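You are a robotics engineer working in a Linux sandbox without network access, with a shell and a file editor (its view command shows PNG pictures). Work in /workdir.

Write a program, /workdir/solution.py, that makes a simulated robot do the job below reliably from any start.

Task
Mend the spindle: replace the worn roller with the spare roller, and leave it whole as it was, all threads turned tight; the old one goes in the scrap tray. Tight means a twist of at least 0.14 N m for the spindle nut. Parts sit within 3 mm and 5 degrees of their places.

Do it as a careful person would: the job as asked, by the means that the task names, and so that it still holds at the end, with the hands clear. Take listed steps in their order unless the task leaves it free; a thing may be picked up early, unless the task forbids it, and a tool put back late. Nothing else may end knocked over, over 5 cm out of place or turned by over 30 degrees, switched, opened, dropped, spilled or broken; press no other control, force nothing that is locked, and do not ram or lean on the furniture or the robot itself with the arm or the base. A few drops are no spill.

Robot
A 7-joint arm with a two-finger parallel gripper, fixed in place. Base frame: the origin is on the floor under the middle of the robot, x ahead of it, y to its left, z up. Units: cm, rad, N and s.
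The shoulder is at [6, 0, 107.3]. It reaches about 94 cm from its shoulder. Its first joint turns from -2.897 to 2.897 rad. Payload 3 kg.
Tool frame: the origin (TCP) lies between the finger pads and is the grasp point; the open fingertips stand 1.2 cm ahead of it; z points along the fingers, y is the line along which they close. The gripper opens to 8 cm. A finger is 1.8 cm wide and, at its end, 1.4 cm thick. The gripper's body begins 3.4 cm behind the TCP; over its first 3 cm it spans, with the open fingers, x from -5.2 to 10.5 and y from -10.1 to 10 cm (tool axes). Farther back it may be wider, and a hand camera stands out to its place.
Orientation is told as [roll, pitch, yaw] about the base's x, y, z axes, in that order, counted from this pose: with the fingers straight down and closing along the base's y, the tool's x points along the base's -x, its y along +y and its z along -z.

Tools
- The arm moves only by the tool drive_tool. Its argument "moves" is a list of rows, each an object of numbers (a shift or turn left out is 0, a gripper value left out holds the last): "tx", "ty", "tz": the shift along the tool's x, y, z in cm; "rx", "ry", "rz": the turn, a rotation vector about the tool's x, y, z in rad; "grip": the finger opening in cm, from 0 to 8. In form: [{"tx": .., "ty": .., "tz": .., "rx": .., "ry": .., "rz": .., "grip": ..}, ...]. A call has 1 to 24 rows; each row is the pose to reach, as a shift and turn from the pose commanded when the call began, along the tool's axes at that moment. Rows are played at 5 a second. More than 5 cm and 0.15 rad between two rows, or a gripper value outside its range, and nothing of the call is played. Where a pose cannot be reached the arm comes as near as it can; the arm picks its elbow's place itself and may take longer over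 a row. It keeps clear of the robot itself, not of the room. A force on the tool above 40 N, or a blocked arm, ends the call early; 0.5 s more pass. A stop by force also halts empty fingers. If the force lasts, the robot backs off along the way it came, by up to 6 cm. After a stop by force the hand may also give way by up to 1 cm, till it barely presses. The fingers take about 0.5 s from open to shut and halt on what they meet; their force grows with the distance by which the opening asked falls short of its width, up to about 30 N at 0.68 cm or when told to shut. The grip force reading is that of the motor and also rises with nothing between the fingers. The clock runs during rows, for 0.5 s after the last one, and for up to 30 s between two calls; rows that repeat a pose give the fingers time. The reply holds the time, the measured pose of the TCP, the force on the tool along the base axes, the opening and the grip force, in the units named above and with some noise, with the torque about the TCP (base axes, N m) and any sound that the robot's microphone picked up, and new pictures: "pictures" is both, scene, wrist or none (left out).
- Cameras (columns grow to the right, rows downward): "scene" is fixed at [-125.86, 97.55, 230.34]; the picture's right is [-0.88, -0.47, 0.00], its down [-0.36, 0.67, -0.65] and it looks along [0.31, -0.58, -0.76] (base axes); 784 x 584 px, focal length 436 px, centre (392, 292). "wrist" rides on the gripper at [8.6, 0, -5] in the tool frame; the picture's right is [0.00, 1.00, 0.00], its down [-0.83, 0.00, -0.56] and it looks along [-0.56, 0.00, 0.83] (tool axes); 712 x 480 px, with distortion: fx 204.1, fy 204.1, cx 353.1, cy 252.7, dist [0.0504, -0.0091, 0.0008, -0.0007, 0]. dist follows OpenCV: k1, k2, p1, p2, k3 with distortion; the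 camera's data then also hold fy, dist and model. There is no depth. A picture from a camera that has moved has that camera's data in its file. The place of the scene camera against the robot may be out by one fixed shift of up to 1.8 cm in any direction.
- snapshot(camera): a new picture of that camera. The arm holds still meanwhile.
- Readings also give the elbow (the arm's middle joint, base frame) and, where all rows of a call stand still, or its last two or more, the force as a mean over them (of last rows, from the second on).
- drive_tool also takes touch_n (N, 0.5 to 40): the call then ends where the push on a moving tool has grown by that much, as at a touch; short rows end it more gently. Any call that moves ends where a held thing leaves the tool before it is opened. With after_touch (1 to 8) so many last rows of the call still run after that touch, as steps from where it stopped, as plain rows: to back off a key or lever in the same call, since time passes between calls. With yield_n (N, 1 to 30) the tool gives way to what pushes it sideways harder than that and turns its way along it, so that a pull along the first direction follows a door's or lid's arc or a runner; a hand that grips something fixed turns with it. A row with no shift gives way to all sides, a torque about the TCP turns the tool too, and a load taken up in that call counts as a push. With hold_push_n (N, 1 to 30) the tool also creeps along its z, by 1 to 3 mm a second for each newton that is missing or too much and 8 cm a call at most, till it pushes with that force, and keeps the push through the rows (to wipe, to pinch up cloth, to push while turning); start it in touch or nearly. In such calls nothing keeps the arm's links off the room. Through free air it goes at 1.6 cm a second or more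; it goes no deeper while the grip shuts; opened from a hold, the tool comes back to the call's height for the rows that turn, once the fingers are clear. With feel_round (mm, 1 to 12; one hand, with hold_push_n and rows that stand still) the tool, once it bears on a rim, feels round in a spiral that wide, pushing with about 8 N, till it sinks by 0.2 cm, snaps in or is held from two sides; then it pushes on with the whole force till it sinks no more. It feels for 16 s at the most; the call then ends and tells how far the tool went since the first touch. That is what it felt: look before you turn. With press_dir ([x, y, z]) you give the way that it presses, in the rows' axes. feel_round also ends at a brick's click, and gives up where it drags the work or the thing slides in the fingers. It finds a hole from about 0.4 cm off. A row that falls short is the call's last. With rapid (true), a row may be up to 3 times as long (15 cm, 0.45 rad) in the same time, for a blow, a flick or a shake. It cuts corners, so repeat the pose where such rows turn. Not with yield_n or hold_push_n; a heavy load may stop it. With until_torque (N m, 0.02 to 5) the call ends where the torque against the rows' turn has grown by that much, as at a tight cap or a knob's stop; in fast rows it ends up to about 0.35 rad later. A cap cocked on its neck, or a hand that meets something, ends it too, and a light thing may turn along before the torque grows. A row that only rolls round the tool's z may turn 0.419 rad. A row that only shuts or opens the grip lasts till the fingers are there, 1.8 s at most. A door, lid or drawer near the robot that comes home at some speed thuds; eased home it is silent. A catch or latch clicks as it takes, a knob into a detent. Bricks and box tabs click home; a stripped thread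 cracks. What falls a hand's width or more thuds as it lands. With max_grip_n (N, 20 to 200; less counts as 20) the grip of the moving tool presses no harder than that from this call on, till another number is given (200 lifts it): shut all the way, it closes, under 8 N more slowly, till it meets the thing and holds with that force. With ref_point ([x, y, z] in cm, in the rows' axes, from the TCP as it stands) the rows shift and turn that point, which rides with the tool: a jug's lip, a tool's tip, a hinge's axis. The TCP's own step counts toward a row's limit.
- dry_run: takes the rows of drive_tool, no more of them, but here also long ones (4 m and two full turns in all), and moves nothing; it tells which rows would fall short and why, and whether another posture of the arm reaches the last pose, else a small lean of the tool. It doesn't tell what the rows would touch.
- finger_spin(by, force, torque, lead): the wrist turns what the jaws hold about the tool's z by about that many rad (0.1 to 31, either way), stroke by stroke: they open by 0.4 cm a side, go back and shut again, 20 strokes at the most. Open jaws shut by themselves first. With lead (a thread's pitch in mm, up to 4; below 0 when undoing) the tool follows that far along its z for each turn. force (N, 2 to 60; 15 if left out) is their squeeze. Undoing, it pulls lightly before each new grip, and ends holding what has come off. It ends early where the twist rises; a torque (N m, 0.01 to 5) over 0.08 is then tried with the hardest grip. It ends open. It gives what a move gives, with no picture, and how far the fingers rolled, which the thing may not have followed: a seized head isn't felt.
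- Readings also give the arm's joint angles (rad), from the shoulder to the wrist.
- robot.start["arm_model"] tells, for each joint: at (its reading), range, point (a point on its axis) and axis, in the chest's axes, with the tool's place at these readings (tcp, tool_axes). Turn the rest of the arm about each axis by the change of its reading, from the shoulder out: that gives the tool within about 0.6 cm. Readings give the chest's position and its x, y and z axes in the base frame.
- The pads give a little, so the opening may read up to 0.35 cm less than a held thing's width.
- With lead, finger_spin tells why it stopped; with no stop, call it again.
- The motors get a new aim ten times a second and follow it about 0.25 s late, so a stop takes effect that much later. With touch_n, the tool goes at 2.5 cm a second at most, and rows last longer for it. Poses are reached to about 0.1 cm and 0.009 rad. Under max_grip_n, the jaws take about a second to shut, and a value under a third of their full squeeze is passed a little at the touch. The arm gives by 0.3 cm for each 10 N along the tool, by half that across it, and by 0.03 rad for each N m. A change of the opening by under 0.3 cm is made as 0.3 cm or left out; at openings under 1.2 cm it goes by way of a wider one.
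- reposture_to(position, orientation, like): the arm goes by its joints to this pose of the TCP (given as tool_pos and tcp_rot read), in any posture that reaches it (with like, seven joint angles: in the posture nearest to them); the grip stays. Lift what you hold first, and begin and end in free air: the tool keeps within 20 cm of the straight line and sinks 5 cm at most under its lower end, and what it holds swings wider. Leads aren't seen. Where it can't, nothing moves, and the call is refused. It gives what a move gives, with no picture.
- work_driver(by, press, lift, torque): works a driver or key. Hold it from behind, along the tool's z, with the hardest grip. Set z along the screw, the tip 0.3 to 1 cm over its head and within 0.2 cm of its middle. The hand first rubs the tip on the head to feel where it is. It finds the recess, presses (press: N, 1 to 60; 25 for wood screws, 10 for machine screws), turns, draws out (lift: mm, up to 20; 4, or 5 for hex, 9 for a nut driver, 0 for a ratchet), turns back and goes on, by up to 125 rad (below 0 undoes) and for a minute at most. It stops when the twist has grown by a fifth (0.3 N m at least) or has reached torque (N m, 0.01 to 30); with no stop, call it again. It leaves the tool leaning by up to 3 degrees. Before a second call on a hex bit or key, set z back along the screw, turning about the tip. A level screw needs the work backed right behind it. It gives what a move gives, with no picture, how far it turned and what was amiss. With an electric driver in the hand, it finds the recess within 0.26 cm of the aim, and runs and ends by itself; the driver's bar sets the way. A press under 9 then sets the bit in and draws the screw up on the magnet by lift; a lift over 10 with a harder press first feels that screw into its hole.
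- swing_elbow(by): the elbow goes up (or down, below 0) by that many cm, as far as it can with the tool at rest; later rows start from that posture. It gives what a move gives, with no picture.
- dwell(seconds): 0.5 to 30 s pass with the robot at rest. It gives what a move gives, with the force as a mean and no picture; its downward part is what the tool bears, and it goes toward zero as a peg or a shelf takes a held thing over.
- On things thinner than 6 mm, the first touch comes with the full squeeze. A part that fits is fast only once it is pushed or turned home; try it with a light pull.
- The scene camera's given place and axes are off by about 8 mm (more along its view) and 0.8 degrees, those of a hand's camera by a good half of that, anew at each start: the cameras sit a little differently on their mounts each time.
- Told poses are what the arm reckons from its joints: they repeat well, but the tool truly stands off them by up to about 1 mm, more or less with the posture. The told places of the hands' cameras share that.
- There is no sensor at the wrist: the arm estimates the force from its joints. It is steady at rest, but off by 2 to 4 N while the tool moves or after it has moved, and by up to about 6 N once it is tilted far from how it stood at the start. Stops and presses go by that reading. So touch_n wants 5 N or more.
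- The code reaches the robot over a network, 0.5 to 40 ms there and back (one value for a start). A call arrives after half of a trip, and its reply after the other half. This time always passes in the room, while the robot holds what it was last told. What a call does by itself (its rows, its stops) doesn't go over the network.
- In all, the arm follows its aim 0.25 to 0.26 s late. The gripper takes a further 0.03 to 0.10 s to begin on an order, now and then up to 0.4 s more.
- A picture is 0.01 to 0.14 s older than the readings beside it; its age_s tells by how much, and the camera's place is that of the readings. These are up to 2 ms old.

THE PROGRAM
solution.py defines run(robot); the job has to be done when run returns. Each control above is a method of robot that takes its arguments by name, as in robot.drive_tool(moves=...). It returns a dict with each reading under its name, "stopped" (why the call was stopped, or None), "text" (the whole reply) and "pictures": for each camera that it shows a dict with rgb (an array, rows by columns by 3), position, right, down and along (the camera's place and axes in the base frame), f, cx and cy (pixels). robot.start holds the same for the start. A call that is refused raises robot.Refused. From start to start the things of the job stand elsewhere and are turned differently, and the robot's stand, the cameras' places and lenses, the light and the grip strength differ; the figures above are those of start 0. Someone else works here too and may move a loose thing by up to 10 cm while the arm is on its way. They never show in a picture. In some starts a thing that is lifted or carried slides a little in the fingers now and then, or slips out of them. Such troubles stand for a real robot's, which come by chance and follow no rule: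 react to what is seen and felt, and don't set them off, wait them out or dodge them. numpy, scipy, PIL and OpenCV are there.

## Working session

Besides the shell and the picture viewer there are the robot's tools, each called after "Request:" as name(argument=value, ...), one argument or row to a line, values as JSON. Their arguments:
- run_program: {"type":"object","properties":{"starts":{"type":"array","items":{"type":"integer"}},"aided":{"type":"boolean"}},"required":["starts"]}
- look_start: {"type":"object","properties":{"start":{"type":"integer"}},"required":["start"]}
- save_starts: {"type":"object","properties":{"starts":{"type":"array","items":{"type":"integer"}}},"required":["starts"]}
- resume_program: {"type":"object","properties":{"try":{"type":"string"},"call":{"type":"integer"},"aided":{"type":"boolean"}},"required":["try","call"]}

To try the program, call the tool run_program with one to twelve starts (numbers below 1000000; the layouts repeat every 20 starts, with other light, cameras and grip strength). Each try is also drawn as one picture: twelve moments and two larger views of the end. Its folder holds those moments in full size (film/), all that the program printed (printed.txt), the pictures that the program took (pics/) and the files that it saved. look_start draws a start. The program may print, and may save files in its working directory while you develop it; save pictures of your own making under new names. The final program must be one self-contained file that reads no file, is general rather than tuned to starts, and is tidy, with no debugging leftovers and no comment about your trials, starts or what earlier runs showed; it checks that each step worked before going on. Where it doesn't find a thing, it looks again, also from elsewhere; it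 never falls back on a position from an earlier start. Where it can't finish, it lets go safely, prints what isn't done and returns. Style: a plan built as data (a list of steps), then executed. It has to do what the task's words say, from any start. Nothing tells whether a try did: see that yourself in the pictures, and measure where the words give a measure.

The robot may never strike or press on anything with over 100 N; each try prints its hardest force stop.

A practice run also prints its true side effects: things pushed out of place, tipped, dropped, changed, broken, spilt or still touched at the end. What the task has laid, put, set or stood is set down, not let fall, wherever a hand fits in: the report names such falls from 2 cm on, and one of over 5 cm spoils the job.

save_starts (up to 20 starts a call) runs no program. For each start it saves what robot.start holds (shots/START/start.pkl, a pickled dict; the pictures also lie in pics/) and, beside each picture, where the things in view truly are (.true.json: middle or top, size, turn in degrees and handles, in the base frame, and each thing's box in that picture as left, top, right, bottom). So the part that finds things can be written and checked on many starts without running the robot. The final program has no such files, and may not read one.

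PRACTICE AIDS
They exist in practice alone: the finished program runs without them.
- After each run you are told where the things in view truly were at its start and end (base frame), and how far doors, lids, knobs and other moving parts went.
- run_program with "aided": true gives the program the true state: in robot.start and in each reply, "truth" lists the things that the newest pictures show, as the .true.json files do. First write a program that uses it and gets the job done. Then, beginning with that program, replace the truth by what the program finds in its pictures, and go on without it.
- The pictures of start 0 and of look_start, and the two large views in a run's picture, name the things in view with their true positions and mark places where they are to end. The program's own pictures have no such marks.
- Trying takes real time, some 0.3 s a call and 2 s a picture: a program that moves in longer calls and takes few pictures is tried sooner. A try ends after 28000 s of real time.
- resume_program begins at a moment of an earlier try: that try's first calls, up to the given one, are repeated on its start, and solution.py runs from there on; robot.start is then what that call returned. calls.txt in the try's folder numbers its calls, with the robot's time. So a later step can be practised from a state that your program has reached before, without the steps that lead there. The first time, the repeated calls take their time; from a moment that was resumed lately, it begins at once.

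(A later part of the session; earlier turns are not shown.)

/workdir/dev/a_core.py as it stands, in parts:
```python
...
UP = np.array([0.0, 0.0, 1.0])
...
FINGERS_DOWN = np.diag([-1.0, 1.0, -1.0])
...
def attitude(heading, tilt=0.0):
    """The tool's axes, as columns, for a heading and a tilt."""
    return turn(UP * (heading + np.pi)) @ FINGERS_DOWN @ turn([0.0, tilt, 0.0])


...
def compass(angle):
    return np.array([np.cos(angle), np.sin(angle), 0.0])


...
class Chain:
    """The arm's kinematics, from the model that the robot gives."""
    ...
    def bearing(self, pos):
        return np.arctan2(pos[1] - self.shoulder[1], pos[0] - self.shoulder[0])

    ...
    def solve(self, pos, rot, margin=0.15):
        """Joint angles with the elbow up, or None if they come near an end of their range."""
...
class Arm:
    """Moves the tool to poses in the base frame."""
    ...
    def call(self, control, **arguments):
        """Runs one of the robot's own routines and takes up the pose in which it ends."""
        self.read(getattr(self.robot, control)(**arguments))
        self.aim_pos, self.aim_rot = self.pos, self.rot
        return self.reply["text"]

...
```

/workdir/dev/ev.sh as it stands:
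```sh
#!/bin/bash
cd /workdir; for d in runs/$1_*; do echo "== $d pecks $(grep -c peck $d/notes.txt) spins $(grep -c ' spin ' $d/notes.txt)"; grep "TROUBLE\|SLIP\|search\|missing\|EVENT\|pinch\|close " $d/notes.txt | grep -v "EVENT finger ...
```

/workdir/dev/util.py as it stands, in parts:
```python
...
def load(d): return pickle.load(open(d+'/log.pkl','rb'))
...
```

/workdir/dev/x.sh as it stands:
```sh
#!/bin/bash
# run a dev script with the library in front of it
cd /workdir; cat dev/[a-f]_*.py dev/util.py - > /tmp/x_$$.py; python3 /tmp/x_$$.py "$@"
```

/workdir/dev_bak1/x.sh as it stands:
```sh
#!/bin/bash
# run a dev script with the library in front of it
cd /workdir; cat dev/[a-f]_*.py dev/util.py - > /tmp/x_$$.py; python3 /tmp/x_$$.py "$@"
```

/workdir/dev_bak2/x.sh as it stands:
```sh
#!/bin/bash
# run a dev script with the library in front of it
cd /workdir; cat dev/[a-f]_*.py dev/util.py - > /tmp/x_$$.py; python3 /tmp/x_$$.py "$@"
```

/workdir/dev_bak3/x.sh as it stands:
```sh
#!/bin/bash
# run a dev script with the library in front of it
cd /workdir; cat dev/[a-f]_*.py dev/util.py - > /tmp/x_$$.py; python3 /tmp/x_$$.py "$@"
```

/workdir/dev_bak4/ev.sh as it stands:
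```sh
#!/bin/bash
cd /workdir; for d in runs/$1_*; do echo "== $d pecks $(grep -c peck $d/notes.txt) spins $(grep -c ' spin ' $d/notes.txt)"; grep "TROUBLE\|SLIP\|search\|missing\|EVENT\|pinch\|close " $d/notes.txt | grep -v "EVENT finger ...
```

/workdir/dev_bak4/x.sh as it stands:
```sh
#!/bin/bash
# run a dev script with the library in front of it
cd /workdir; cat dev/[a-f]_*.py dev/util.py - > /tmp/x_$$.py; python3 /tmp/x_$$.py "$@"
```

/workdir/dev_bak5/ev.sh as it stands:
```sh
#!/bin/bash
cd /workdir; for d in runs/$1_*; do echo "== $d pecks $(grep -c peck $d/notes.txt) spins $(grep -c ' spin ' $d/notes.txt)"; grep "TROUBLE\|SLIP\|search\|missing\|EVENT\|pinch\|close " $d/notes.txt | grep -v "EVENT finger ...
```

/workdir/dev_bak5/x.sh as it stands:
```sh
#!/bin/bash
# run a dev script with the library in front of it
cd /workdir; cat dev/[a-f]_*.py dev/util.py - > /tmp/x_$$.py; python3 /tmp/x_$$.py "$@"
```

Request:
run_program(
  starts=[818,902,911,912,913,914,915,916,917,918,919,922],
)

```text
start 818: the program ran to its end; ended at 897 s after 340 calls; force stops 0; side effects: none; picture: runs/030_start818/film.png
truly, at the start (base frame, cm): rubber roller middle [25.0, 65.2, 79.3], turned 0.0 degrees; spare roller middle [34.7, 66.5, 75.7], turned 11.0 degrees; rubber roller middle [25.0, 65.2, 88.5], turned 0.0 degrees; steel collar middle [25.0, 65.2, 90.7], turned 0.0 degrees; bronze bush middle [25.0, 65.2, 91.8], turned 0.0 degrees; spindle nut middle [25.0, 65.2, 93.1], turned 0.0 degrees; worn roller middle [25.0, 65.2, 83.9], turned 0.0 degrees; scrap tray top [29.3, 53.3, 74.4], turned 79.0 degrees
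truly, at the end (base frame, cm): rubber roller middle [25.0, 65.2, 79.3], turned 0.0 degrees; spare roller middle [25.0, 65.2, 83.9], turned -148.0 degrees; rubber roller middle [25.0, 65.2, 88.5], turned 0.0 degrees; steel collar middle [25.0, 65.2, 90.7], turned 0.0 degrees; bronze bush middle [25.0, 65.2, 91.8], turned -10.0 degrees; spindle nut middle [25.0, 65.2, 93.1], turned 5.0 degrees; worn roller middle [28.8, 53.2, 76.1], turned 4.0 degrees; scrap tray top [29.3, 53.3, 74.4], turned 79.0 degrees; scrap tray middle [29.3, 53.3, 75.5], turned 79.0 degrees
truly, parts that move: brown mailer left inner wall turns from 90 (shut) to 0 (open) degrees: 0 at the start, 0 to 0 on the way, 0 at the end; brown mailer left wall top turns from 90 (shut) to 0 (open) degrees: 0 at the start, 0 to 0 on the way, 0 at the end
The spindle is mended.

start 902: the program ran to its end; ended at 19 s after 11 calls; force stops 0; side effects: none; picture: runs/030_start902/film.png
truly, at the start (base frame, cm): rubber roller middle [0.0, 70.2, 79.3], turned 0.0 degrees; nylon spacer middle [0.0, 70.2, 81.6], turned 0.0 degrees; spare roller middle [10.5, 75.7, 75.7], turned 52.0 degrees; nylon spacer middle [0.0, 70.2, 86.2], turned 0.0 degrees; rubber roller middle [0.0, 70.2, 88.5], turned 0.0 degrees; steel collar middle [0.0, 70.2, 90.7], turned 0.0 degrees; bronze bush middle [0.0, 70.2, 91.8], turned 0.0 degrees; spindle nut middle [0.0, 70.2, 93.1], turned 0.0 degrees; worn roller middle [0.0, 70.2, 83.9], turned 0.0 degrees; scrap tray top [-0.9, 59.4, 74.4], turned -162.0 degrees
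truly, at the end (base frame, cm): rubber roller middle [0.0, 70.2, 79.3], turned 0.0 degrees; spare roller middle [10.5, 75.7, 75.7], turned 52.0 degrees; rubber roller middle [0.0, 70.2, 88.5], turned 0.0 degrees; steel collar middle [0.0, 70.2, 90.7], turned 0.0 degrees; bronze bush middle [0.0, 70.2, 91.8], turned 0.0 degrees; spindle nut middle [0.0, 70.2, 93.1], turned 0.0 degrees; worn roller middle [0.0, 70.2, 83.9], turned 0.0 degrees; scrap tray top [-0.9, 59.4, 74.4], turned -162.0 degrees; scrap tray middle [-0.9, 59.4, 75.5], turned -162.0 degrees
Stopped: a pose is out of reach. Not done: survey the bench; find the tray and the spare roller; unscrew the nut; take off the bush; take off the collar; take off the upper roller; take off the spacer; put the worn roller in the tray; fit the spare roller; put back the spacer; put back the upper roller; put back the collar; put back the bush; screw the nut tight; check the tray; take the hand away

start 911: the program ran to its end; ended at 898 s after 333 calls; force stops 0; side effects: none; picture: runs/030_start911/film.png
truly, at the start (base frame, cm): rubber roller middle [28.4, 56.7, 79.3], turned -45.0 degrees; nylon spacer middle [28.4, 56.7, 81.6], turned -45.0 degrees; spare roller middle [26.7, 70.8, 75.7], turned 58.0 degrees; nylon spacer middle [28.4, 56.7, 86.2], turned -45.0 degrees; rubber roller middle [28.4, 56.7, 88.5], turned -45.0 degrees; steel collar middle [28.4, 56.7, 90.7], turned -45.0 degrees; bronze bush middle [28.4, 56.7, 91.8], turned -45.0 degrees; spindle nut middle [28.4, 56.7, 93.1], turned -45.0 degrees; worn roller middle [28.4, 56.7, 83.9], turned -45.0 degrees; scrap tray top [17.8, 67.3, 74.4], turned -45.0 degrees; jotter middle [45.4, 24.9, 74.8], turned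 -42.0 degrees
truly, at the end (base frame, cm): rubber roller middle [28.4, 56.8, 79.3], turned -44.0 degrees; spare roller middle [28.4, 56.8, 83.9], turned 42.0 degrees; rubber roller middle [28.4, 56.7, 88.5], turned -45.0 degrees; steel collar middle [28.4, 56.7, 90.7], turned -45.0 degrees; bronze bush middle [28.4, 56.7, 91.8], turned -48.0 degrees; spindle nut middle [28.4, 56.7, 93.1], turned -30.0 degrees; worn roller middle [17.4, 67.2, 76.1], turned -32.0 degrees; scrap tray top [17.8, 67.3, 74.4], turned -45.0 degrees; scrap tray middle [17.8, 67.3, 75.5], turned -45.0 degrees
truly, parts that move: brown mailer left inner wall turns from 90 (shut) to 0 (open) degrees: 0 at the start, 0 to 0 on the way, 0 at the end; brown mailer left outer wall turns from 90 (shut) to 0 (open) degrees: -0 at the start, -0 to -0 on the way, -0 at the end; brown mailer left back ear turns from 90 (shut) to 0 (open) degrees: 0 at the start, 0 to 0 on the way, 0 at the end; brown mailer left lid wing turns from 90 (shut) to 0 (open) degrees: 0 at the start, 0 to 0 on the way, 0 at the end; brown mailer left wall top turns from 90 (shut) to 0 (open) degrees: 0 at the start, 0 to 0 on the way, 0 at the end; brown mailer left front ear turns from 90 (shut) to 0 (open) degrees: -0 at the start, -0 to -0 on the way, -0 at the end
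The spindle is mended.

start 912: the program ran to its end; ended at 887 s after 335 calls; force stops 0; side effects: none; picture: runs/030_start912/film.png
truly, at the start (base frame, cm): rubber roller middle [70.2, 0.0, 79.3], turned -90.0 degrees; spare roller middle [60.7, -14.9, 75.7], turned -131.0 degrees; nylon spacer middle [70.2, 0.0, 86.2], turned -90.0 degrees; rubber roller middle [70.2, 0.0, 88.5], turned -90.0 degrees; spindle nut middle [70.2, 0.0, 93.1], turned -90.0 degrees; worn roller middle [70.2, 0.0, 83.9], turned -90.0 degrees; scrap tray top [75.8, -10.0, 74.4], turned 33.0 degrees
truly, at the end (base frame, cm): rubber roller middle [70.2, 0.0, 79.3], turned -90.0 degrees; spare roller middle [70.2, 0.0, 83.9], turned -134.0 degrees; rubber roller middle [70.2, 0.0, 88.5], turned -90.0 degrees; steel collar middle [70.2, 0.0, 90.7], turned -94.0 degrees; spindle nut middle [70.2, 0.0, 93.1], turned -70.0 degrees; worn roller middle [75.9, -10.4, 76.1], turned 79.0 degrees; scrap tray top [75.9, -10.0, 74.4], turned 33.0 degrees; scrap tray middle [75.9, -10.0, 75.5], turned 33.0 degrees; leaflet middle [104.0, -19.3, 87.3], turned -81.0 degrees
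truly, parts that move: brown mailer left inner wall turns from 90 (shut) to 0 (open) degrees: 0 at the start, 0 to 0 on the way, 0 at the end; brown mailer left wall top turns from 90 (shut) to 0 (open) degrees: 0 at the start, 0 to 0 on the way, 0 at the end; brown mailer left outer wall turns from 90 (shut) to 0 (open) degrees: -0 at the start, -0 to -0 on the way, -0 at the end; brown mailer left front ear turns from 90 (shut) to 0 (open) degrees: -0 at the start, -0 to -0 on the way, -0 at the end; brown mailer left back ear turns from 90 (shut) to 0 (open) degrees: 0 at the start, 0 to 0 on the way, 0 at the end
The spindle is mended.

start 913: the program ran to its end; ended at 892 s after 333 calls; force stops 0; side effects: none; picture: runs/030_start913/film.png
truly, at the start (base frame, cm): rubber roller middle [60.2, 50.0, 79.3], turned -90.0 degrees; spare roller middle [50.4, 36.0, 75.7], turned 131.0 degrees; nylon spacer middle [60.2, 50.0, 86.2], turned -90.0 degrees; rubber roller middle [60.2, 50.0, 88.5], turned -90.0 degrees; steel collar middle [60.2, 50.0, 90.7], turned -90.0 degrees; bronze bush middle [60.2, 50.0, 91.8], turned -90.0 degrees; spindle nut middle [60.2, 50.0, 93.1], turned -90.0 degrees; worn roller middle [60.2, 50.0, 83.9], turned -90.0 degrees; scrap tray top [60.2, 65.0, 74.4], turned -90.0 degrees
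truly, at the end (base frame, cm): rubber roller middle [60.2, 50.0, 79.3], turned -90.0 degrees; spare roller middle [60.2, 50.0, 83.9], turned 134.0 degrees; nylon spacer middle [60.2, 50.0, 86.2], turned -87.0 degrees; rubber roller middle [60.2, 50.0, 88.5], turned -86.0 degrees; steel collar middle [60.2, 50.0, 90.7], turned -90.0 degrees; bronze bush middle [60.2, 50.0, 91.8], turned -96.0 degrees; spindle nut middle [60.2, 50.0, 93.1], turned -96.0 degrees; worn roller middle [59.8, 64.8, 76.1], turned -60.0 degrees; scrap tray top [60.2, 65.0, 74.4], turned -90.0 degrees; scrap tray middle [60.2, 65.0, 75.5], turned -90.0 degrees
truly, parts that move: brown mailer left inner wall turns from 90 (shut) to 0 (open) degrees: 0 at the start, 0 to 0 on the way, 0 at the end; brown mailer left wall top turns from 90 (shut) to 0 (open) degrees: 0 at the start, 0 to 0 on the way, 0 at the end; brown mailer left outer wall turns from 90 (shut) to 0 (open) degrees: -0 at the start, -0 to -0 on the way, -0 at the end
The spindle is mended.

start 914: the program ran to its end; ended at 880 s after 330 calls; force stops 0; side effects: none; picture: runs/030_start914/film.png
truly, at the start (base frame, cm): rubber roller middle [53.2, 46.1, 79.3], turned -45.0 degrees; spare roller middle [37.4, 41.0, 75.7], turned -55.0 degrees; rubber roller middle [53.2, 46.1, 88.5], turned -45.0 degrees; steel collar middle [53.2, 46.1, 90.7], turned -45.0 degrees; bronze bush middle [53.2, 46.1, 91.8], turned -45.0 degrees; spindle nut middle [53.2, 46.1, 93.1], turned -45.0 degrees; worn roller middle [53.2, 46.1, 83.9], turned -45.0 degrees; scrap tray top [42.6, 56.7, 74.4], turned -45.0 degrees
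truly, at the end (base frame, cm): rubber roller middle [53.2, 46.1, 79.3], turned -45.0 degrees; spare roller middle [53.2, 46.1, 83.9], turned -63.0 degrees; rubber roller middle [53.2, 46.1, 88.5], turned -45.0 degrees; steel collar middle [53.1, 46.1, 90.7], turned -45.0 degrees; bronze bush middle [53.1, 46.1, 91.8], turned -40.0 degrees; spindle nut middle [53.2, 46.1, 93.1], turned -27.0 degrees; worn roller middle [41.9, 56.7, 76.1], turned -21.0 degrees; scrap tray top [42.6, 56.8, 74.4], turned -45.0 degrees; scrap tray middle [42.6, 56.8, 75.5], turned -45.0 degrees; leaflet middle [71.5, 57.9, 87.3], turned -47.0 degrees
truly, parts that move: brown mailer left inner wall turns from 90 (shut) to 0 (open) degrees: 0 at the start, 0 to 0 on the way, 0 at the end; brown mailer left outer wall turns from 90 (shut) to 0 (open) degrees: -0 at the start, -0 to -0 on the way, -0 at the end; brown mailer left back ear turns from 90 (shut) to 0 (open) degrees: 0 at the start, 0 to 0 on the way, 0 at the end; brown mailer left lid wing turns from 90 (shut) to 0 (open) degrees: 0 at the start, 0 to 0 on the way, 0 at the end
The spindle is mended.

start 915: the program ran to its end; ended at 933 s after 338 calls; force stops 0; side effects: none; picture: runs/030_start915/film.png
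truly, at the start (base frame, cm): rubber roller middle [75.2, -5.0, 79.3], turned -90.0 degrees; spare roller middle [76.6, -27.7, 75.7], turned -154.0 degrees; nylon spacer middle [75.2, -5.0, 86.2], turned -90.0 degrees; rubber roller middle [75.2, -5.0, 88.5], turned -90.0 degrees; steel collar middle [75.2, -5.0, 90.7], turned -90.0 degrees; bronze bush middle [75.2, -5.0, 91.8], turned -90.0 degrees; spindle nut middle [75.2, -5.0, 93.1], turned -90.0 degrees; worn roller middle [75.2, -5.0, 83.9], turned -90.0 degrees; scrap tray top [75.2, 10.0, 74.4], turned -90.0 degrees
truly, at the end (base frame, cm): rubber roller middle [75.2, -5.0, 79.3], turned -90.0 degrees; spare roller middle [75.2, -5.0, 83.9], turned -154.0 degrees; rubber roller middle [75.2, -5.0, 88.5], turned -90.0 degrees; steel collar middle [75.2, -5.0, 90.7], turned -48.0 degrees; bronze bush middle [75.2, -5.0, 91.8], turned -88.0 degrees; spindle nut middle [75.2, -5.0, 93.1], turned -89.0 degrees; worn roller middle [74.8, 10.3, 76.1], turned -65.0 degrees; scrap tray top [75.2, 10.0, 74.4], turned -90.0 degrees; scrap tray middle [75.2, 10.0, 75.5], turned -90.0 degrees
truly, parts that move: brown mailer left inner wall turns from 90 (shut) to 0 (open) degrees: 0 at the start, 0 to 0 on the way, 0 at the end; brown mailer left wall top turns from 90 (shut) to 0 (open) degrees: 0 at the start, 0 to 0 on the way, 0 at the end; brown mailer left outer wall turns from 90 (shut) to 0 (open) degrees: -0 at the start, -0 to -0 on the way, -0 at the end; brown mailer left front ear turns from 90 (shut) to 0 (open) degrees: -0 at the start, -0 to -0 on the way, -0 at the end; brown mailer left back ear turns from 90 (shut) to 0 (open) degrees: 0 at the start, 0 to 0 on the way, 0 at the end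; brown mailer left lid wing turns from 90 (shut) to 0 (open) degrees: 0 at the start, 0 to 0 on the way, 0 at the end
The spindle is mended.

start 916: the program ran to its end; ended at 1031 s after 361 calls; force stops 0; side effects: none; picture: runs/030_start916/film.png
truly, at the start (base frame, cm): rubber roller middle [53.2, 60.2, 79.3], turned -45.0 degrees; spare roller middle [55.9, 42.3, 75.7], turned -66.0 degrees; rubber roller middle [53.2, 60.2, 88.5], turned -45.0 degrees; steel collar middle [53.2, 60.2, 90.7], turned -45.0 degrees; bronze bush middle [53.2, 60.2, 91.8], turned -45.0 degrees; spindle nut middle [53.2, 60.2, 93.1], turned -45.0 degrees; worn roller middle [53.2, 60.2, 83.9], turned -45.0 degrees; scrap tray top [42.6, 70.9, 74.4], turned -45.0 degrees
truly, at the end (base frame, cm): rubber roller middle [53.2, 60.2, 79.3], turned -44.0 degrees; spare roller middle [53.2, 60.2, 83.9], turned -53.0 degrees; rubber roller middle [53.2, 60.2, 88.5], turned -46.0 degrees; steel collar middle [53.1, 60.3, 90.7], turned -45.0 degrees; bronze bush middle [53.2, 60.2, 91.8], turned -44.0 degrees; spindle nut middle [53.2, 60.2, 93.1], turned 126.0 degrees; worn roller middle [42.2, 70.7, 76.1], turned -34.0 degrees; scrap tray top [42.6, 70.9, 74.4], turned -45.0 degrees; scrap tray middle [42.6, 70.9, 75.5], turned -45.0 degrees
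truly, parts that move: brown mailer left inner wall turns from 90 (shut) to 0 (open) degrees: 0 at the start, 0 to 0 on the way, 0 at the end; brown mailer left outer wall turns from 90 (shut) to 0 (open) degrees: -0 at the start, -0 to -0 on the way, -0 at the end; brown mailer left back ear turns from 90 (shut) to 0 (open) degrees: 0 at the start, 0 to 0 on the way, 0 at the end; brown mailer left wall top turns from 90 (shut) to 0 (open) degrees: 0 at the start, 0 to 0 on the way, 0 at the end; brown mailer left lid wing turns from 90 (shut) to 0 (open) degrees: 0 at the start, 0 to 0 on the way, 0 at the end; brown mailer left front ear turns from 90 (shut) to 0 (open) degrees: -0 at the start, -0 to -0 on the way, -0 at the end
The spindle is mended.

start 917: the program ran to its end; ended at 972 s after 346 calls; force stops 0; side effects: none; picture: runs/030_start917/film.png
truly, at the start (base frame, cm): rubber roller middle [28.4, 70.9, 79.3], turned -45.0 degrees; nylon spacer middle [28.4, 70.9, 81.6], turned -45.0 degrees; spare roller middle [25.5, 53.8, 75.7], turned -122.0 degrees; nylon spacer middle [28.4, 70.9, 86.2], turned -45.0 degrees; rubber roller middle [28.4, 70.9, 88.5], turned -45.0 degrees; steel collar middle [28.4, 70.9, 90.7], turned -45.0 degrees; bronze bush middle [28.4, 70.9, 91.8], turned -45.0 degrees; worn roller middle [28.4, 70.9, 83.9], turned -45.0 degrees; scrap tray top [17.8, 81.5, 74.4], turned -45.0 degrees
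truly, at the end (base frame, cm): rubber roller middle [28.4, 70.9, 79.3], turned -45.0 degrees; spare roller middle [28.4, 70.8, 83.9], turned -121.0 degrees; rubber roller middle [28.4, 70.9, 88.5], turned -45.0 degrees; steel collar middle [28.4, 70.9, 90.7], turned -45.0 degrees; bronze bush middle [28.4, 70.8, 91.8], turned -57.0 degrees; spindle nut middle [28.4, 70.9, 93.1], turned -64.0 degrees; worn roller middle [17.4, 81.3, 76.1], turned -25.0 degrees; scrap tray top [17.8, 81.5, 74.4], turned -45.0 degrees; scrap tray middle [17.8, 81.5, 75.5], turned -45.0 degrees
truly, parts that move: brown mailer left front ear turns from 90 (shut) to 0 (open) degrees: -0 at the start, -0 to -0 on the way, -0 at the end; brown mailer left inner wall turns from 90 (shut) to 0 (open) degrees: 0 at the start, 0 to 0 on the way, 0 at the end; brown mailer left wall top turns from 90 (shut) to 0 (open) degrees: 0 at the start, 0 to 0 on the way, 0 at the end; brown mailer left outer wall turns from 90 (shut) to 0 (open) degrees: -0 at the start, -0 to -0 on the way, -0 at the end; brown mailer left back ear turns from 90 (shut) to 0 (open) degrees: 0 at the start, 0 to 0 on the way, 0 at the end; brown mailer left lid wing turns from 90 (shut) to 0 (open) degrees: 0 at the start, 0 to 0 on the way, 0 at the end
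The spindle is mended.

start 918: the program ran to its end; ended at 902 s after 339 calls; force stops 0; side effects: none; picture: runs/030_start918/film.png
truly, at the start (base frame, cm): rubber roller middle [25.0, 65.2, 79.3], turned 0.0 degrees; spare roller middle [34.7, 66.4, 75.7], turned 11.0 degrees; rubber roller middle [25.0, 65.2, 88.5], turned 0.0 degrees; steel collar middle [25.0, 65.2, 90.7], turned 0.0 degrees; bronze bush middle [25.0, 65.2, 91.8], turned 0.0 degrees; spindle nut middle [25.0, 65.2, 93.1], turned 0.0 degrees; worn roller middle [25.0, 65.2, 83.9], turned 0.0 degrees; scrap tray top [29.3, 53.3, 74.4], turned 79.0 degrees; scrap tray middle [29.3, 53.3, 75.5], turned 79.0 degrees
truly, at the end (base frame, cm): rubber roller middle [25.0, 65.2, 79.3], turned 0.0 degrees; spare roller middle [25.0, 65.2, 83.9], turned -148.0 degrees; rubber roller middle [25.0, 65.2, 88.5], turned 0.0 degrees; steel collar middle [25.0, 65.2, 90.7], turned -1.0 degrees; bronze bush middle [25.0, 65.2, 91.8], turned -8.0 degrees; spindle nut middle [25.0, 65.2, 93.1], turned -2.0 degrees; worn roller middle [28.7, 53.6, 76.1], turned 15.0 degrees; scrap tray top [29.3, 53.3, 74.4], turned 79.0 degrees; scrap tray middle [29.3, 53.3, 75.5], turned 79.0 degrees
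truly, parts that move: brown mailer left inner wall turns from 90 (shut) to 0 (open) degrees: 0 at the start, 0 to 0 on the way, 0 at the end; brown mailer left wall top turns from 90 (shut) to 0 (open) degrees: 0 at the start, 0 to 0 on the way, 0 at the end; brown mailer left outer wall turns from 90 (shut) to 0 (open) degrees: -0 at the start, -0 to -0 on the way, -0 at the end; brown mailer left front ear turns from 90 (shut) to 0 (open) degrees: -0 at the start, -0 to -0 on the way, -0 at the end
The spindle is mended.

start 919: the program ran to its end; ended at 960 s after 342 calls; force stops 0; side effects: none; picture: runs/030_start919/film.png
truly, at the start (base frame, cm): rubber roller middle [49.6, 49.6, 79.3], turned -45.0 degrees; nylon spacer middle [49.6, 49.6, 81.6], turned -45.0 degrees; spare roller middle [61.1, 35.7, 75.7], turned -34.0 degrees; nylon spacer middle [49.6, 49.6, 86.2], turned -45.0 degrees; rubber roller middle [49.6, 49.6, 88.5], turned -45.0 degrees; spindle nut middle [49.6, 49.6, 93.1], turned -45.0 degrees; worn roller middle [49.6, 49.6, 83.9], turned -45.0 degrees; scrap tray top [39.0, 60.2, 74.4], turned -45.0 degrees
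truly, at the end (base frame, cm): rubber roller middle [49.6, 49.6, 79.3], turned -45.0 degrees; spare roller middle [49.6, 49.7, 83.9], turned -29.0 degrees; rubber roller middle [49.6, 49.7, 88.5], turned -45.0 degrees; steel collar middle [49.6, 49.7, 90.7], turned -46.0 degrees; bronze bush middle [49.6, 49.7, 91.8], turned -42.0 degrees; spindle nut middle [49.6, 49.6, 93.1], turned 134.0 degrees; worn roller middle [38.9, 60.2, 76.1], turned -32.0 degrees; scrap tray top [39.0, 60.3, 74.4], turned -45.0 degrees; scrap tray middle [39.0, 60.3, 75.5], turned -45.0 degrees
truly, parts that move: brown mailer left inner wall turns from 90 (shut) to 0 (open) degrees: 0 at the start, 0 to 0 on the way, 0 at the end; brown mailer left outer wall turns from 90 (shut) to 0 (open) degrees: -0 at the start, -0 to -0 on the way, -0 at the end; brown mailer left front ear turns from 90 (shut) to 0 (open) degrees: -0 at the start, -0 to -0 on the way, -0 at the end; brown mailer left back ear turns from 90 (shut) to 0 (open) degrees: 0 at the start, 0 to 0 on the way, 0 at the end; brown mailer left wall top turns from 90 (shut) to 0 (open) degrees: 0 at the start, 0 to 0 on the way, 0 at the end
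The spindle is mended.

start 922: the program ran to its end; ended at 960 s after 357 calls; force stops 0; side effects: none; picture: runs/030_start922/film.png
truly, at the start (base frame, cm): rubber roller middle [0.0, 70.2, 79.3], turned 0.0 degrees; spare roller middle [10.5, 75.7, 75.7], turned 52.0 degrees; rubber roller middle [0.0, 70.2, 88.5], turned 0.0 degrees; spindle nut middle [0.0, 70.2, 93.1], turned 0.0 degrees; worn roller middle [0.0, 70.2, 83.9], turned 0.0 degrees; scrap tray top [-0.9, 59.4, 74.4], turned -162.0 degrees; jotter middle [34.5, 59.7, 74.8], turned 3.0 degrees
truly, at the end (base frame, cm): rubber roller middle [0.0, 70.2, 79.3], turned 0.0 degrees; spare roller middle [0.0, 70.2, 83.9], turned -82.0 degrees; rubber roller middle [0.0, 70.2, 88.5], turned 0.0 degrees; steel collar middle [0.0, 70.2, 90.7], turned 0.0 degrees; bronze bush middle [0.0, 70.2, 91.8], turned 2.0 degrees; spindle nut middle [0.0, 70.2, 93.1], turned 169.0 degrees; worn roller middle [-1.2, 59.4, 76.1], turned -10.0 degrees; scrap tray top [-0.9, 59.4, 74.4], turned -162.0 degrees; scrap tray middle [-0.9, 59.4, 75.5], turned -162.0 degrees
truly, parts that move: brown mailer left inner wall turns from 90 (shut) to 0 (open) degrees: 0 at the start, 0 to 0 on the way, 0 at the end; brown mailer left outer wall turns from 90 (shut) to 0 (open) degrees: -0 at the start, -0 to -0 on the way, -0 at the end; brown mailer left back ear turns from 90 (shut) to 0 (open) degrees: 0 at the start, 0 to 0 on the way, 0 at the end
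The spindle is mended.
```

```bash
cd /workdir; cat runs/030_start902/notes.txt | cut -c1-400; cat runs/030_start902/calls.txt; dev/x.sh <<'EOF'
for d in ('030_start902','030_start922','028_start802'):
    L=load('runs/'+d); s=L['start']; print(d,s['tool_pos'],s['tcp_rot'],s['joint angles'], s['arm_model']['range'])
    for e in L['log'][:14]: print('   ',e['tag'],e['pos'],e['joints'])
EOF
dev/ev.sh 030 | cut -c1-130
```

```text
1 3.4 s drive_tool
2 3.4 s snapshot
3 7.4 s drive_tool
4 7.5 s snapshot
5 12.2 s drive_tool
6 12.2 s snapshot
7 18.9 s drive_tool
030_start902 [-18.39, 37.28, 116.52] [0.002, 0.0, -0.002] [0.932, -0.721, 0.939, 2.173, 0.565, 1.466, 1.665] [[-2.86234, 2.86234], [-1.72788, 1.72788], [-2.86234, 2.86234], [0.10472, 3.03687], [-2.86234, 2.86234], [-0.57596, 3.12414], [-3.64774, 2.07694]]
    look_toward [ -6.38  41.9  116.42] [ 0.091 -1.487  0.908  2.138  1.08   1.998  0.286]
    look_toward [  1.53  47.2  116.34] [-0.237 -1.599  0.873  2.108  1.304  2.077 -0.777]
    look_toward [-11.67  44.53 116.31] [ 0.168 -1.429  0.953  2.119  1.215  1.906 -0.862]
030_start922 [26.89, 49.1, 114.66] [0.0, 0.0, 0.0] [1.154, -0.086, 0.014, 1.974, 0.002, 1.253, 1.168] [[-2.86234, 2.86234], [-1.72788, 1.72788], [-2.86234, 2.86234], [0.10472, 3.03687], [-2.86234, 2.86234], [-0.57596, 3.12414], [-3.64774, 2.07694]]
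    look_toward [ 24.79  44.2  116.28] [ 1.161 -0.339  0.007  2.234  0.002  1.1   -0.005]
    look_toward [  0.26  47.66 116.32] [ 1.635 -0.346  0.049  2.239  0.021  1.093 -0.016]
    look_toward [-12.25  44.39 116.32] [ 1.897 -0.344  0.058  2.238  0.021  1.094 -0.014]
    circle [  0.45  67.76 105.79] [ 1.676  0.419 -0.028  1.525  0.012  1.196 -0.012]
    circle [ -2.95  65.35 104.83] [ 1.728  0.445  0.065  1.501 -0.3    1.346 -1.019]
    circle [ 0.13 70.17 97.72] [ 1.871  0.586 -0.274  1.494  0.166  1.087  1.264]
    circle [ 5.66 73.28 97.14] [ 1.651  0.682 -0.105  1.33   0.075  1.136  0.141]
    circle [-3.51 65.41 97.17] [ 1.634  0.436  0.094  1.731 -0.052  0.974 -0.749]
    circle [ 0.08 70.29 96.64] [ 1.44   0.6    0.271  1.501 -0.171  1.066 -1.997]
    circle [-6.66 69.83 98.68] [ 1.648  0.417  0.134  1.859 -0.867  0.51  -1.843]
    circle [-3.74 65.01 97.71] [ 1.923  0.562 -0.012  1.58  -0.757  1.349 -0.969]
    circle [-1.54 69.01 97.22] [ 1.841  0.468 -0.042  1.791 -1.019  0.857 -1.253]
    circle [ -4.87  66.69 105.65] [ 1.782  0.318  0.075  1.768 -0.731  0.981 -1.501]
    reach_down_shaft [-0.   70.22 97.81] [ 1.492  0.574  0.206  1.504 -0.129  1.072 -2.019]
028_start802 [10.28, 40.93, 112.75] [-0.002, 0.002, -0.002] [1.288, -0.461, 0.155, 2.386, 0.075, 1.215, 1.403] [[-2.86234, 2.86234], [-1.72788, 1.72788], [-2.86234, 2.86234], [0.10472, 3.03687], [-2.86234, 2.86234], [-0.57596, 3.12414], [-3.64774, 2.07694]]
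    look_toward [ 10.96  47.76 116.34] [ 1.471 -0.34  -0.003  2.234 -0.003  1.1    0.002]
    look_toward [  1.37  47.79 116.32] [ 1.618 -0.34   0.047  2.232  0.012  1.101 -0.01 ]
    look_toward [-12.46  44.28 116.31] [ 1.902 -0.346  0.058  2.239  0.023  1.093 -0.016]
    circle [  0.04  69.6  104.13] [ 1.676  0.497 -0.026  1.445  0.014  1.203 -0.012]
    circle [ -3.29  67.26 103.16] [ 1.726  0.524  0.072  1.421 -0.311  1.344 -1.021]
    circle [ 0.16 70.39 96.67] [ 1.873  0.604 -0.279  1.497  0.182  1.066  1.258]
    circle [ 5.74 73.57 96.07] [ 1.653  0.703 -0.11   1.321  0.08   1.124  0.138]
    circle [-3.55 65.58 96.07] [ 1.634  0.454  0.094  1.733 -0.054  0.951 -0.752]
    circle [ 0.15 70.42 95.51] [ 1.44   0.618  0.272  1.503 -0.183  1.049 -1.993]
    circle [-6.57 70.13 97.57] [ 1.653  0.442  0.124  1.848 -0.876  0.499 -1.833]
    circle [-3.63 65.17 96.59] [ 1.937  0.585 -0.033  1.573 -0.75   1.337 -0.969]
    circle [-1.51 69.29 96.11] [ 1.868  0.492 -0.075  1.782 -1.019  0.84  -1.236]
    circle [ -4.79  66.96 104.58] [ 1.803  0.333  0.047  1.772 -0.733  0.956 -1.492]
    reach_down_shaft [-0.01 70.25 97.6 ] [ 1.51   0.579  0.185  1.496 -0.113  1.077 -2.03 ]
== runs/030_start818 pecks 7 spins 6
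== runs/030_start902 pecks 0 spins 0
== runs/030_start911 pecks 8 spins 6
== runs/030_start912 pecks 7 spins 6
== runs/030_start913 pecks 7 spins 6
c117 p22 t369 SLIP upper roller [64.46 31.19 98.78]
c124 p25 t375 search upper roller 0.664 [64.12 33.23 73.94] [0.00 0.00 1.00]
== runs/030_start914 pecks 7 spins 6
== runs/030_start915 pecks 7 spins 6
c231 p44 t622 close collar 0.124 [-0.47 0.39 0.00] [0.00 0.00 1.00]
c238 p47 t629 search collar 0.776 [62.14 -21.53 74.04] [0.00 0.00 1.00]
== runs/030_start916 pecks 7 spins 6
c218 p40 t649 pinch spare roller 3.050
== runs/030_start917 pecks 7 spins 6
c190 p38 t563 close spacer 0.209 [0.67 -0.58 0.00] [0.00 0.00 1.00]
c197 p41 t570 search spacer 0.784 [46.42 63.80 73.98] [0.00 0.00 1.00]
== runs/030_start918 pecks 7 spins 6
== runs/030_start919 pecks 7 spins 6
c197 p39 t579 close spacer 0.168 [-0.34 -0.84 0.00] [0.00 0.00 1.00]
c204 p42 t586 search spacer 0.708 [49.08 29.66 74.01] [0.00 0.00 1.00]
== runs/030_start922 pecks 9 spins 6
```

View /workdir/runs/030_start902/film.png

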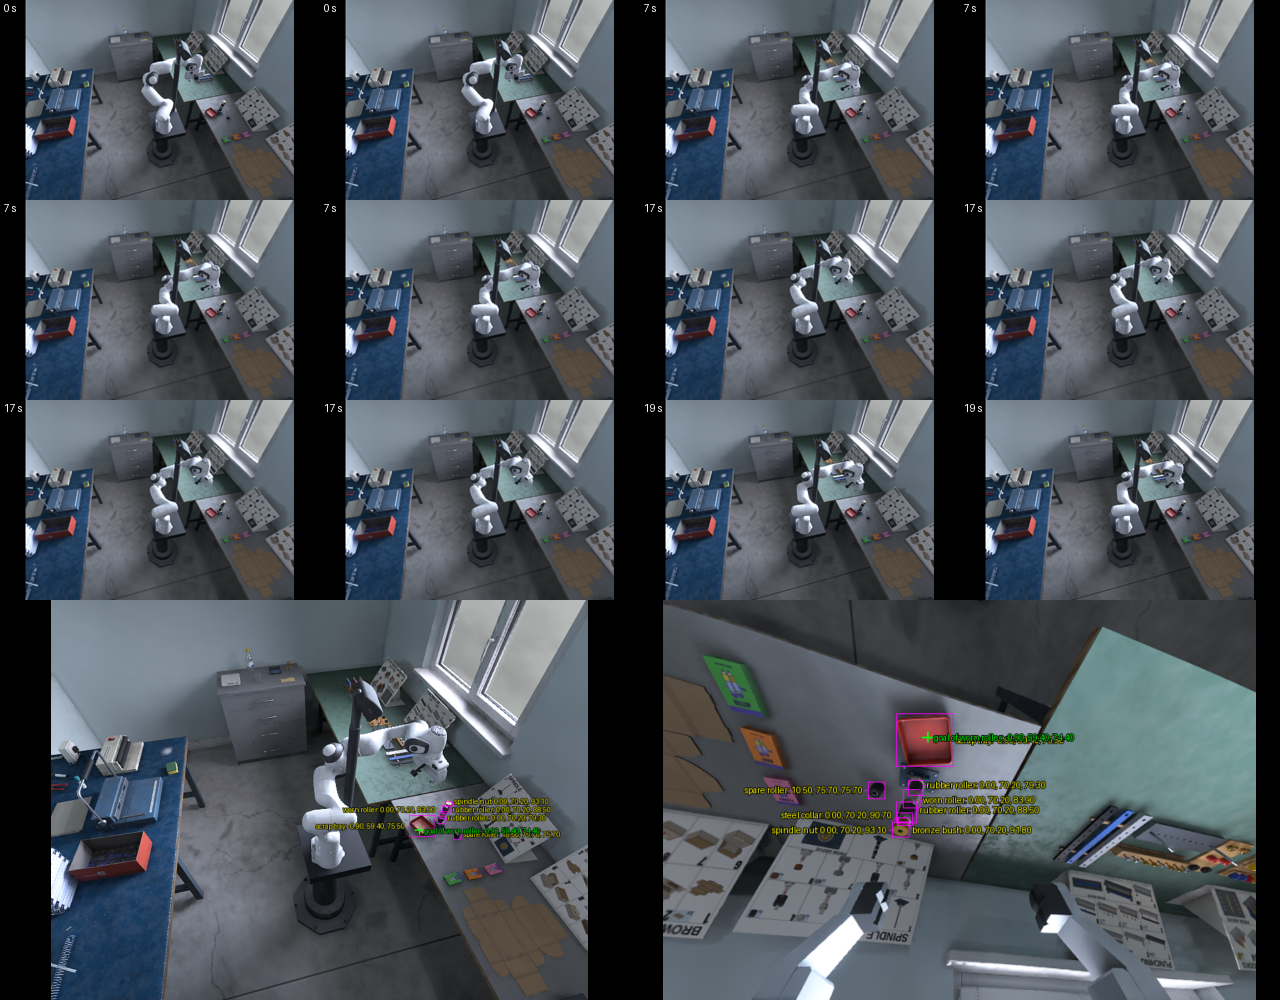

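```bash
cd /workdir && cat > dev/h_unwind.py <<'EOF'

def run(robot):
    arm=Arm(robot); ch=arm.chain
    np.set_printoptions(precision=2,suppress=True,linewidth=200)
    print('start',arm.pos,arm.joints,robot.start['elbow'])
    sc=robot.start['pictures']['scene']; print({k:v for k,v in sc.items() if k!='rgb'})
    def rp(pos,rot,like=True):
        j=ch.solve(pos,rot,0.05); k=dict(like=j.tolist()) if like else {}
        try:
            arm.call("reposture_to", position=np.asarray(pos,float).tolist(), orientation=Rotation.from_matrix(rot @ FINGERS_DOWN).as_euler("xyz").tolist(),**k)
            print('ok',pos,arm.pos,arm.joints,arm.reply['stopped']); return True
        except robot.Refused as ex: print('refused',pos,like,j,ex)
    for b in (1.5,1.0,0.5,0.0):
        if rp(ch.shoulder+48*compass(b)+9*UP,attitude(b+np.pi,-0.15)): break
    robot.snapshot(camera='scene')
EOF
cat dev/a_core.py dev/h_unwind.py > solution.py
```

```text
(no output)
```

Request:
run_program(
  starts=[902],
  aided=true,
)

```text
start 902: the program ran to its end; ended at 0 s after 5 calls; force stops 0; side effects: none; picture: runs/031_start902/film.png
truly, at the start (base frame, cm): rubber roller middle [0.0, 70.2, 79.3], turned 0.0 degrees; nylon spacer middle [0.0, 70.2, 81.6], turned 0.0 degrees; spare roller middle [10.5, 75.7, 75.7], turned 52.0 degrees; nylon spacer middle [0.0, 70.2, 86.2], turned 0.0 degrees; rubber roller middle [0.0, 70.2, 88.5], turned 0.0 degrees; steel collar middle [0.0, 70.2, 90.7], turned 0.0 degrees; bronze bush middle [0.0, 70.2, 91.8], turned 0.0 degrees; spindle nut middle [0.0, 70.2, 93.1], turned 0.0 degrees; worn roller middle [0.0, 70.2, 83.9], turned 0.0 degrees; scrap tray top [-0.9, 59.4, 74.4], turned -162.0 degrees
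truly, at the end (base frame, cm): rubber roller middle [0.0, 70.2, 79.3], turned 0.0 degrees; spare roller middle [10.5, 75.7, 75.7], turned 52.0 degrees; nylon spacer middle [0.0, 70.2, 86.2], turned 0.0 degrees; rubber roller middle [0.0, 70.2, 88.5], turned 0.0 degrees; steel collar middle [0.0, 70.2, 90.7], turned 0.0 degrees; bronze bush middle [0.0, 70.2, 91.8], turned 0.0 degrees; spindle nut middle [0.0, 70.2, 93.1], turned 0.0 degrees; worn roller middle [0.0, 70.2, 83.9], turned 0.0 degrees; scrap tray top [-0.9, 59.4, 74.4], turned -162.0 degrees
start [-18.39  37.28 116.52] [ 0.93 -0.72  0.94  2.17  0.56  1.47  1.67] [-9.6, -9.81, 134.3]
{'position': array([ 86.37, -24.22, 217.38]), 'right': array([0.24, 0.97, 0.  ]), 'down': array([ 0.72, -0.18, -0.67]), 'along': array([-0.65,  0.16, -0.74]), 'f': 432.3, 'cx': 392.0, 'cy': 292.0, 'age_s': 0.029}
refused [  9.39  47.88 116.31] True [ 1.5  -0.34  0.    2.24  0.    1.1  -0.  ] it found no way there; nothing moved
refused [ 31.92  40.39 116.31] True [ 1.   -0.34  0.    2.24  0.    1.1  -0.  ] it found no way there; nothing moved
refused [ 48.11  23.01 116.31] True [ 0.5  -0.34  0.    2.24  0.    1.1  -0.  ] it found no way there; nothing moved
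refused [ 53.99   0.   116.31] True [-0.   -0.34  0.    2.24  0.    1.1  -0.  ] it found no way there; nothing moved
```

Request:
save_starts(
  starts=[1002,1022,1042,1062,1082,1102,1122,1142,1162,1182,1006,1026,1046,1066,1009,1029,1049,1069,1018,1038],
)

```text
shots/1002: start.pkl, pics/000_scene.true.json, pics/000_wrist.true.json
shots/1022: start.pkl, pics/000_scene.true.json, pics/000_wrist.true.json
shots/1042: start.pkl, pics/000_scene.true.json, pics/000_wrist.true.json
shots/1062: start.pkl, pics/000_scene.true.json, pics/000_wrist.true.json
shots/1082: start.pkl, pics/000_scene.true.json, pics/000_wrist.true.json
shots/1102: start.pkl, pics/000_scene.true.json, pics/000_wrist.true.json
shots/1122: start.pkl, pics/000_scene.true.json, pics/000_wrist.true.json
shots/1142: start.pkl, pics/000_scene.true.json, pics/000_wrist.true.json
shots/1162: start.pkl, pics/000_scene.true.json, pics/000_wrist.true.json
shots/1182: start.pkl, pics/000_scene.true.json, pics/000_wrist.true.json
shots/1006: start.pkl, pics/000_scene.true.json, pics/000_wrist.true.json
shots/1026: start.pkl, pics/000_scene.true.json, pics/000_wrist.true.json
shots/1046: start.pkl, pics/000_scene.true.json, pics/000_wrist.true.json
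shots/1066: start.pkl, pics/000_scene.true.json, pics/000_wrist.true.json
shots/1009: start.pkl, pics/000_scene.true.json, pics/000_wrist.true.json
shots/1029: start.pkl, pics/000_scene.true.json, pics/000_wrist.true.json
shots/1049: start.pkl, pics/000_scene.true.json, pics/000_wrist.true.json
shots/1069: start.pkl, pics/000_scene.true.json, pics/000_wrist.true.json
shots/1018: start.pkl, pics/000_scene.true.json, pics/000_wrist.true.json
shots/1038: start.pkl, pics/000_scene.true.json, pics/000_wrist.true.json
```

```bash
cd /workdir && dev/x.sh <<'EOF'
rows=[]
for d in sorted(glob.glob('shots/*')):
    s=pickle.load(open(d+'/start.pkl','rb')); ch=Chain(s)
    rows.append((round(float(ch.bearing(np.array(s['tool_pos']))),2),d,np.round(s['tool_pos']).tolist(),s['joint angles'],s['elbow']))
rows.sort()
for r in rows[:3]+rows[-22:]: print(r)
for d in sorted(glob.glob('runs/0[23]*_start*')):
    try: s=load(d)['start']
    except Exception: continue
    if abs(s['joint angles'][2])>0.25: print(d,round(float(Chain(s).bearing(np.array(s['tool_pos']))),2),s['tool_pos'],s['joint angles'], open(d+'/calls.txt').readline().split()[-1])
EOF
ls runs/031_start902/pics
```

```text
(-1.39, 'shots/8', [14.0, -45.0, 117.0], [-1.354, -0.323, -0.03, 2.157, -0.01, 1.307, -1.381], [5.27, 2.1, 139.89])
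(-0.78, 'shots/12', [35.0, -28.0, 114.0], [-0.4, -0.518, -0.325, 2.368, -0.166, 1.274, -0.632], [-3.21, 0.99, 138.61])
(-0.67, 'shots/7', [38.0, -25.0, 112.0], [-0.309, -0.489, -0.318, 2.421, -0.159, 1.192, -0.532], [-2.31, -0.11, 138.9])
(1.01, 'shots/5', [33.0, 43.0, 117.0], [0.998, -0.154, 0.01, 1.988, 0.002, 1.307, 1.007], [7.69, 2.81, 139.81])
(1.04, 'shots/1182', [25.0, 32.0, 120.0], [1.119, -0.588, -0.063, 2.297, -0.035, 1.433, 1.072], [1.81, -9.8, 138.2])
(1.1, 'shots/1066', [27.0, 40.0, 116.0], [1.18, -0.332, -0.073, 2.203, -0.024, 1.269, 1.119], [5.6, -2.5, 139.9])
(1.1, 'shots/18', [25.0, 39.0, 120.0], [1.063, -0.4, 0.035, 2.145, 0.014, 1.396, 1.093], [3.5, -3.99, 139.59])
(1.12, 'shots/1046', [29.0, 46.0, 122.0], [1.096, -0.143, 0.019, 1.857, 0.003, 1.428, 1.115], [7.49, 3.31, 139.8])
(1.2, 'shots/1069', [22.0, 40.0, 122.0], [1.215, -0.396, -0.009, 2.103, -0.003, 1.435, 1.208], [4.49, -4.31, 139.59])
(1.25, 'shots/17', [23.0, 51.0, 120.0], [1.25, -0.08, 0.005, 1.831, -0.003, 1.391, 1.251], [7.81, 5.41, 139.5])
(1.26, 'shots/1', [21.0, 47.0, 112.0], [1.262, -0.192, 0.002, 2.147, 0.0, 1.187, 1.262], [6.6, 2.0, 139.9])
(1.26, 'shots/1082', [23.0, 51.0, 122.0], [1.258, -0.073, 0.0, 1.777, 0.002, 1.44, 1.262], [7.81, 5.62, 139.4])
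(1.4, 'shots/19', [12.0, 37.0, 118.0], [1.337, -0.593, 0.051, 2.356, 0.03, 1.377, 1.372], [3.09, -10.4, 138.11])
(1.4, 'shots/3', [14.0, 45.0, 118.0], [1.372, -0.325, 0.028, 2.145, 0.009, 1.321, 1.396], [5.33, -2.2, 139.9])
(1.47, 'shots/6', [10.0, 37.0, 112.0], [1.307, -0.595, 0.136, 2.505, 0.08, 1.23, 1.395], [2.09, -10.3, 137.99])
(1.52, 'shots/1006', [8.0, 51.0, 115.0], [1.162, -0.162, 0.339, 2.039, 0.056, 1.257, 1.482], [4.5, 3.5, 139.71])
(1.52, 'shots/1026', [8.0, 47.0, 113.0], [1.194, -0.269, 0.298, 2.21, 0.084, 1.189, 1.45], [3.5, 0.18, 139.9])
(1.63, 'shots/16', [3.0, 52.0, 115.0], [0.897, -0.176, 0.679, 2.009, 0.115, 1.272, 1.536], [2.39, 3.78, 139.49])
(1.74, 'shots/1142', [-2.0, 48.0, 119.0], [1.171, -0.257, 0.51, 2.012, 0.127, 1.356, 1.644], [1.89, 0.59, 139.7])
(1.94, 'shots/1022', [-12.0, 47.0, 120.0], [1.253, -0.232, 0.614, 1.946, 0.134, 1.388, 1.829], [1.3, 0.8, 139.6])
(2.0, 'shots/1062', [-15.0, 46.0, 112.0], [1.772, -0.171, 0.22, 2.124, 0.038, 1.185, 1.972], [3.68, 2.21, 139.8])
(2.04, 'shots/1042', [-12.0, 37.0, 122.0], [0.915, -0.759, 0.775, 2.119, 0.503, 1.614, 1.555], [-9.19, -10.31, 134.29])
(2.07, 'shots/1122', [-15.0, 38.0, 122.0], [0.688, -0.859, 0.909, 2.033, 0.646, 1.698, 1.48], [-14.09, -8.11, 131.82])
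(2.23, 'shots/1102', [-21.0, 35.0, 114.0], [1.306, -0.529, 0.785, 2.26, 0.38, 1.293, 1.911], [-2.49, -9.01, 137.49])
(2.44, 'shots/1002', [-29.0, 29.0, 120.0], [1.058, -0.81, 0.979, 2.059, 0.646, 1.604, 1.88], [-9.62, -13.8, 132.4])
runs/020_start12 -0.78 [34.61, -28.43, 114.46] [-0.4, -0.518, -0.325, 2.368, -0.166, 1.274, -0.632] reposture_to
runs/020_start7 -0.67 [37.94, -25.31, 111.56] [-0.309, -0.489, -0.318, 2.421, -0.159, 1.192, -0.532] reposture_to
runs/021_start106 1.75 [-1.81, 41.98, 112.67] [1.04, -0.508, 0.618, 2.337, 0.304, 1.244, 1.496] reposture_to
runs/021_start107 -0.77 [35.52, -28.83, 113.62] [-0.286, -0.503, -0.417, 2.36, -0.208, 1.253, -0.592] reposture_to
runs/021_start109 1.86 [-7.99, 47.79, 114.62] [0.941, -0.3, 0.826, 2.089, 0.23, 1.267, 1.674] reposture_to
runs/024_start418 1.79 [-5.8, 51.85, 118.74] [0.798, -0.173, 0.925, 1.883, 0.14, 1.365, 1.688] reposture_to
runs/024_start427 -0.55 [46.4, -24.62, 113.19] [0.274, -0.365, -0.731, 2.194, -0.255, 1.236, -0.339] reposture_to
runs/026_start601 1.84 [-6.37, 44.67, 122.28] [1.122, -0.38, 0.593, 2.004, 0.211, 1.461, 1.656] reposture_to
runs/026_start602 1.62 [3.68, 45.47, 114.53] [0.991, -0.387, 0.553, 2.22, 0.209, 1.264, 1.445] reposture_to
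runs/026_start609 1.96 [-13.02, 46.74, 112.44] [1.464, -0.185, 0.464, 2.117, 0.089, 1.192, 1.888] reposture_to
runs/026_start610 1.82 [-3.47, 37.84, 122.35] [1.26, -0.59, 0.412, 2.194, 0.225, 1.501, 1.59] reposture_to
runs/027_start721 1.53 [7.76, 48.64, 117.35] [1.105, -0.257, 0.386, 2.065, 0.099, 1.316, 1.454] reposture_to
runs/027_start722 1.66 [2.02, 43.58, 116.05] [0.974, -0.471, 0.579, 2.234, 0.26, 1.319, 1.436] reposture_to
runs/028_start801 1.61 [3.68, 53.1, 121.38] [1.182, -0.106, 0.408, 1.815, 0.044, 1.424, 1.581] reposture_to
runs/028_start807 -0.86 [31.57, -29.55, 114.29] [-0.529, -0.55, -0.276, 2.403, -0.148, 1.276, -0.723] reposture_to
runs/028_start809 1.88 [-9.48, 48.56, 120.6] [0.873, -0.281, 0.885, 1.906, 0.216, 1.419, 1.705] reposture_to
runs/028_start810 1.53 [8.01, 45.15, 121.16] [1.141, -0.367, 0.321, 2.073, 0.115, 1.414, 1.424] reposture_to
runs/029_start818 1.98 [-14.3, 46.35, 116.48] [1.517, -0.194, 0.429, 2.025, 0.084, 1.295, 1.916] reposture_to
runs/029_start822 1.79 [-2.84, 39.45, 116.41] [1.162, -0.574, 0.51, 2.313, 0.276, 1.351, 1.539] reposture_to
runs/029_start837 1.91 [-10.91, 47.28, 118.14] [1.196, -0.243, 0.646, 1.997, 0.15, 1.342, 1.794] reposture_to
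runs/030_start818 1.98 [-14.3, 46.35, 116.48] [1.517, -0.194, 0.429, 2.025, 0.084, 1.295, 1.916] reposture_to
runs/030_start902 2.15 [-18.39, 37.28, 116.52] [0.932, -0.721, 0.939, 2.173, 0.565, 1.466, 1.665] drive_tool
runs/030_start916 1.68 [0.95, 47.4, 122.0] [0.85, -0.361, 0.691, 1.972, 0.229, 1.456, 1.484] reposture_to
000_scene.json
000_scene.png
000_wrist.json
000_wrist.png
005_scene.json
005_scene.png
```

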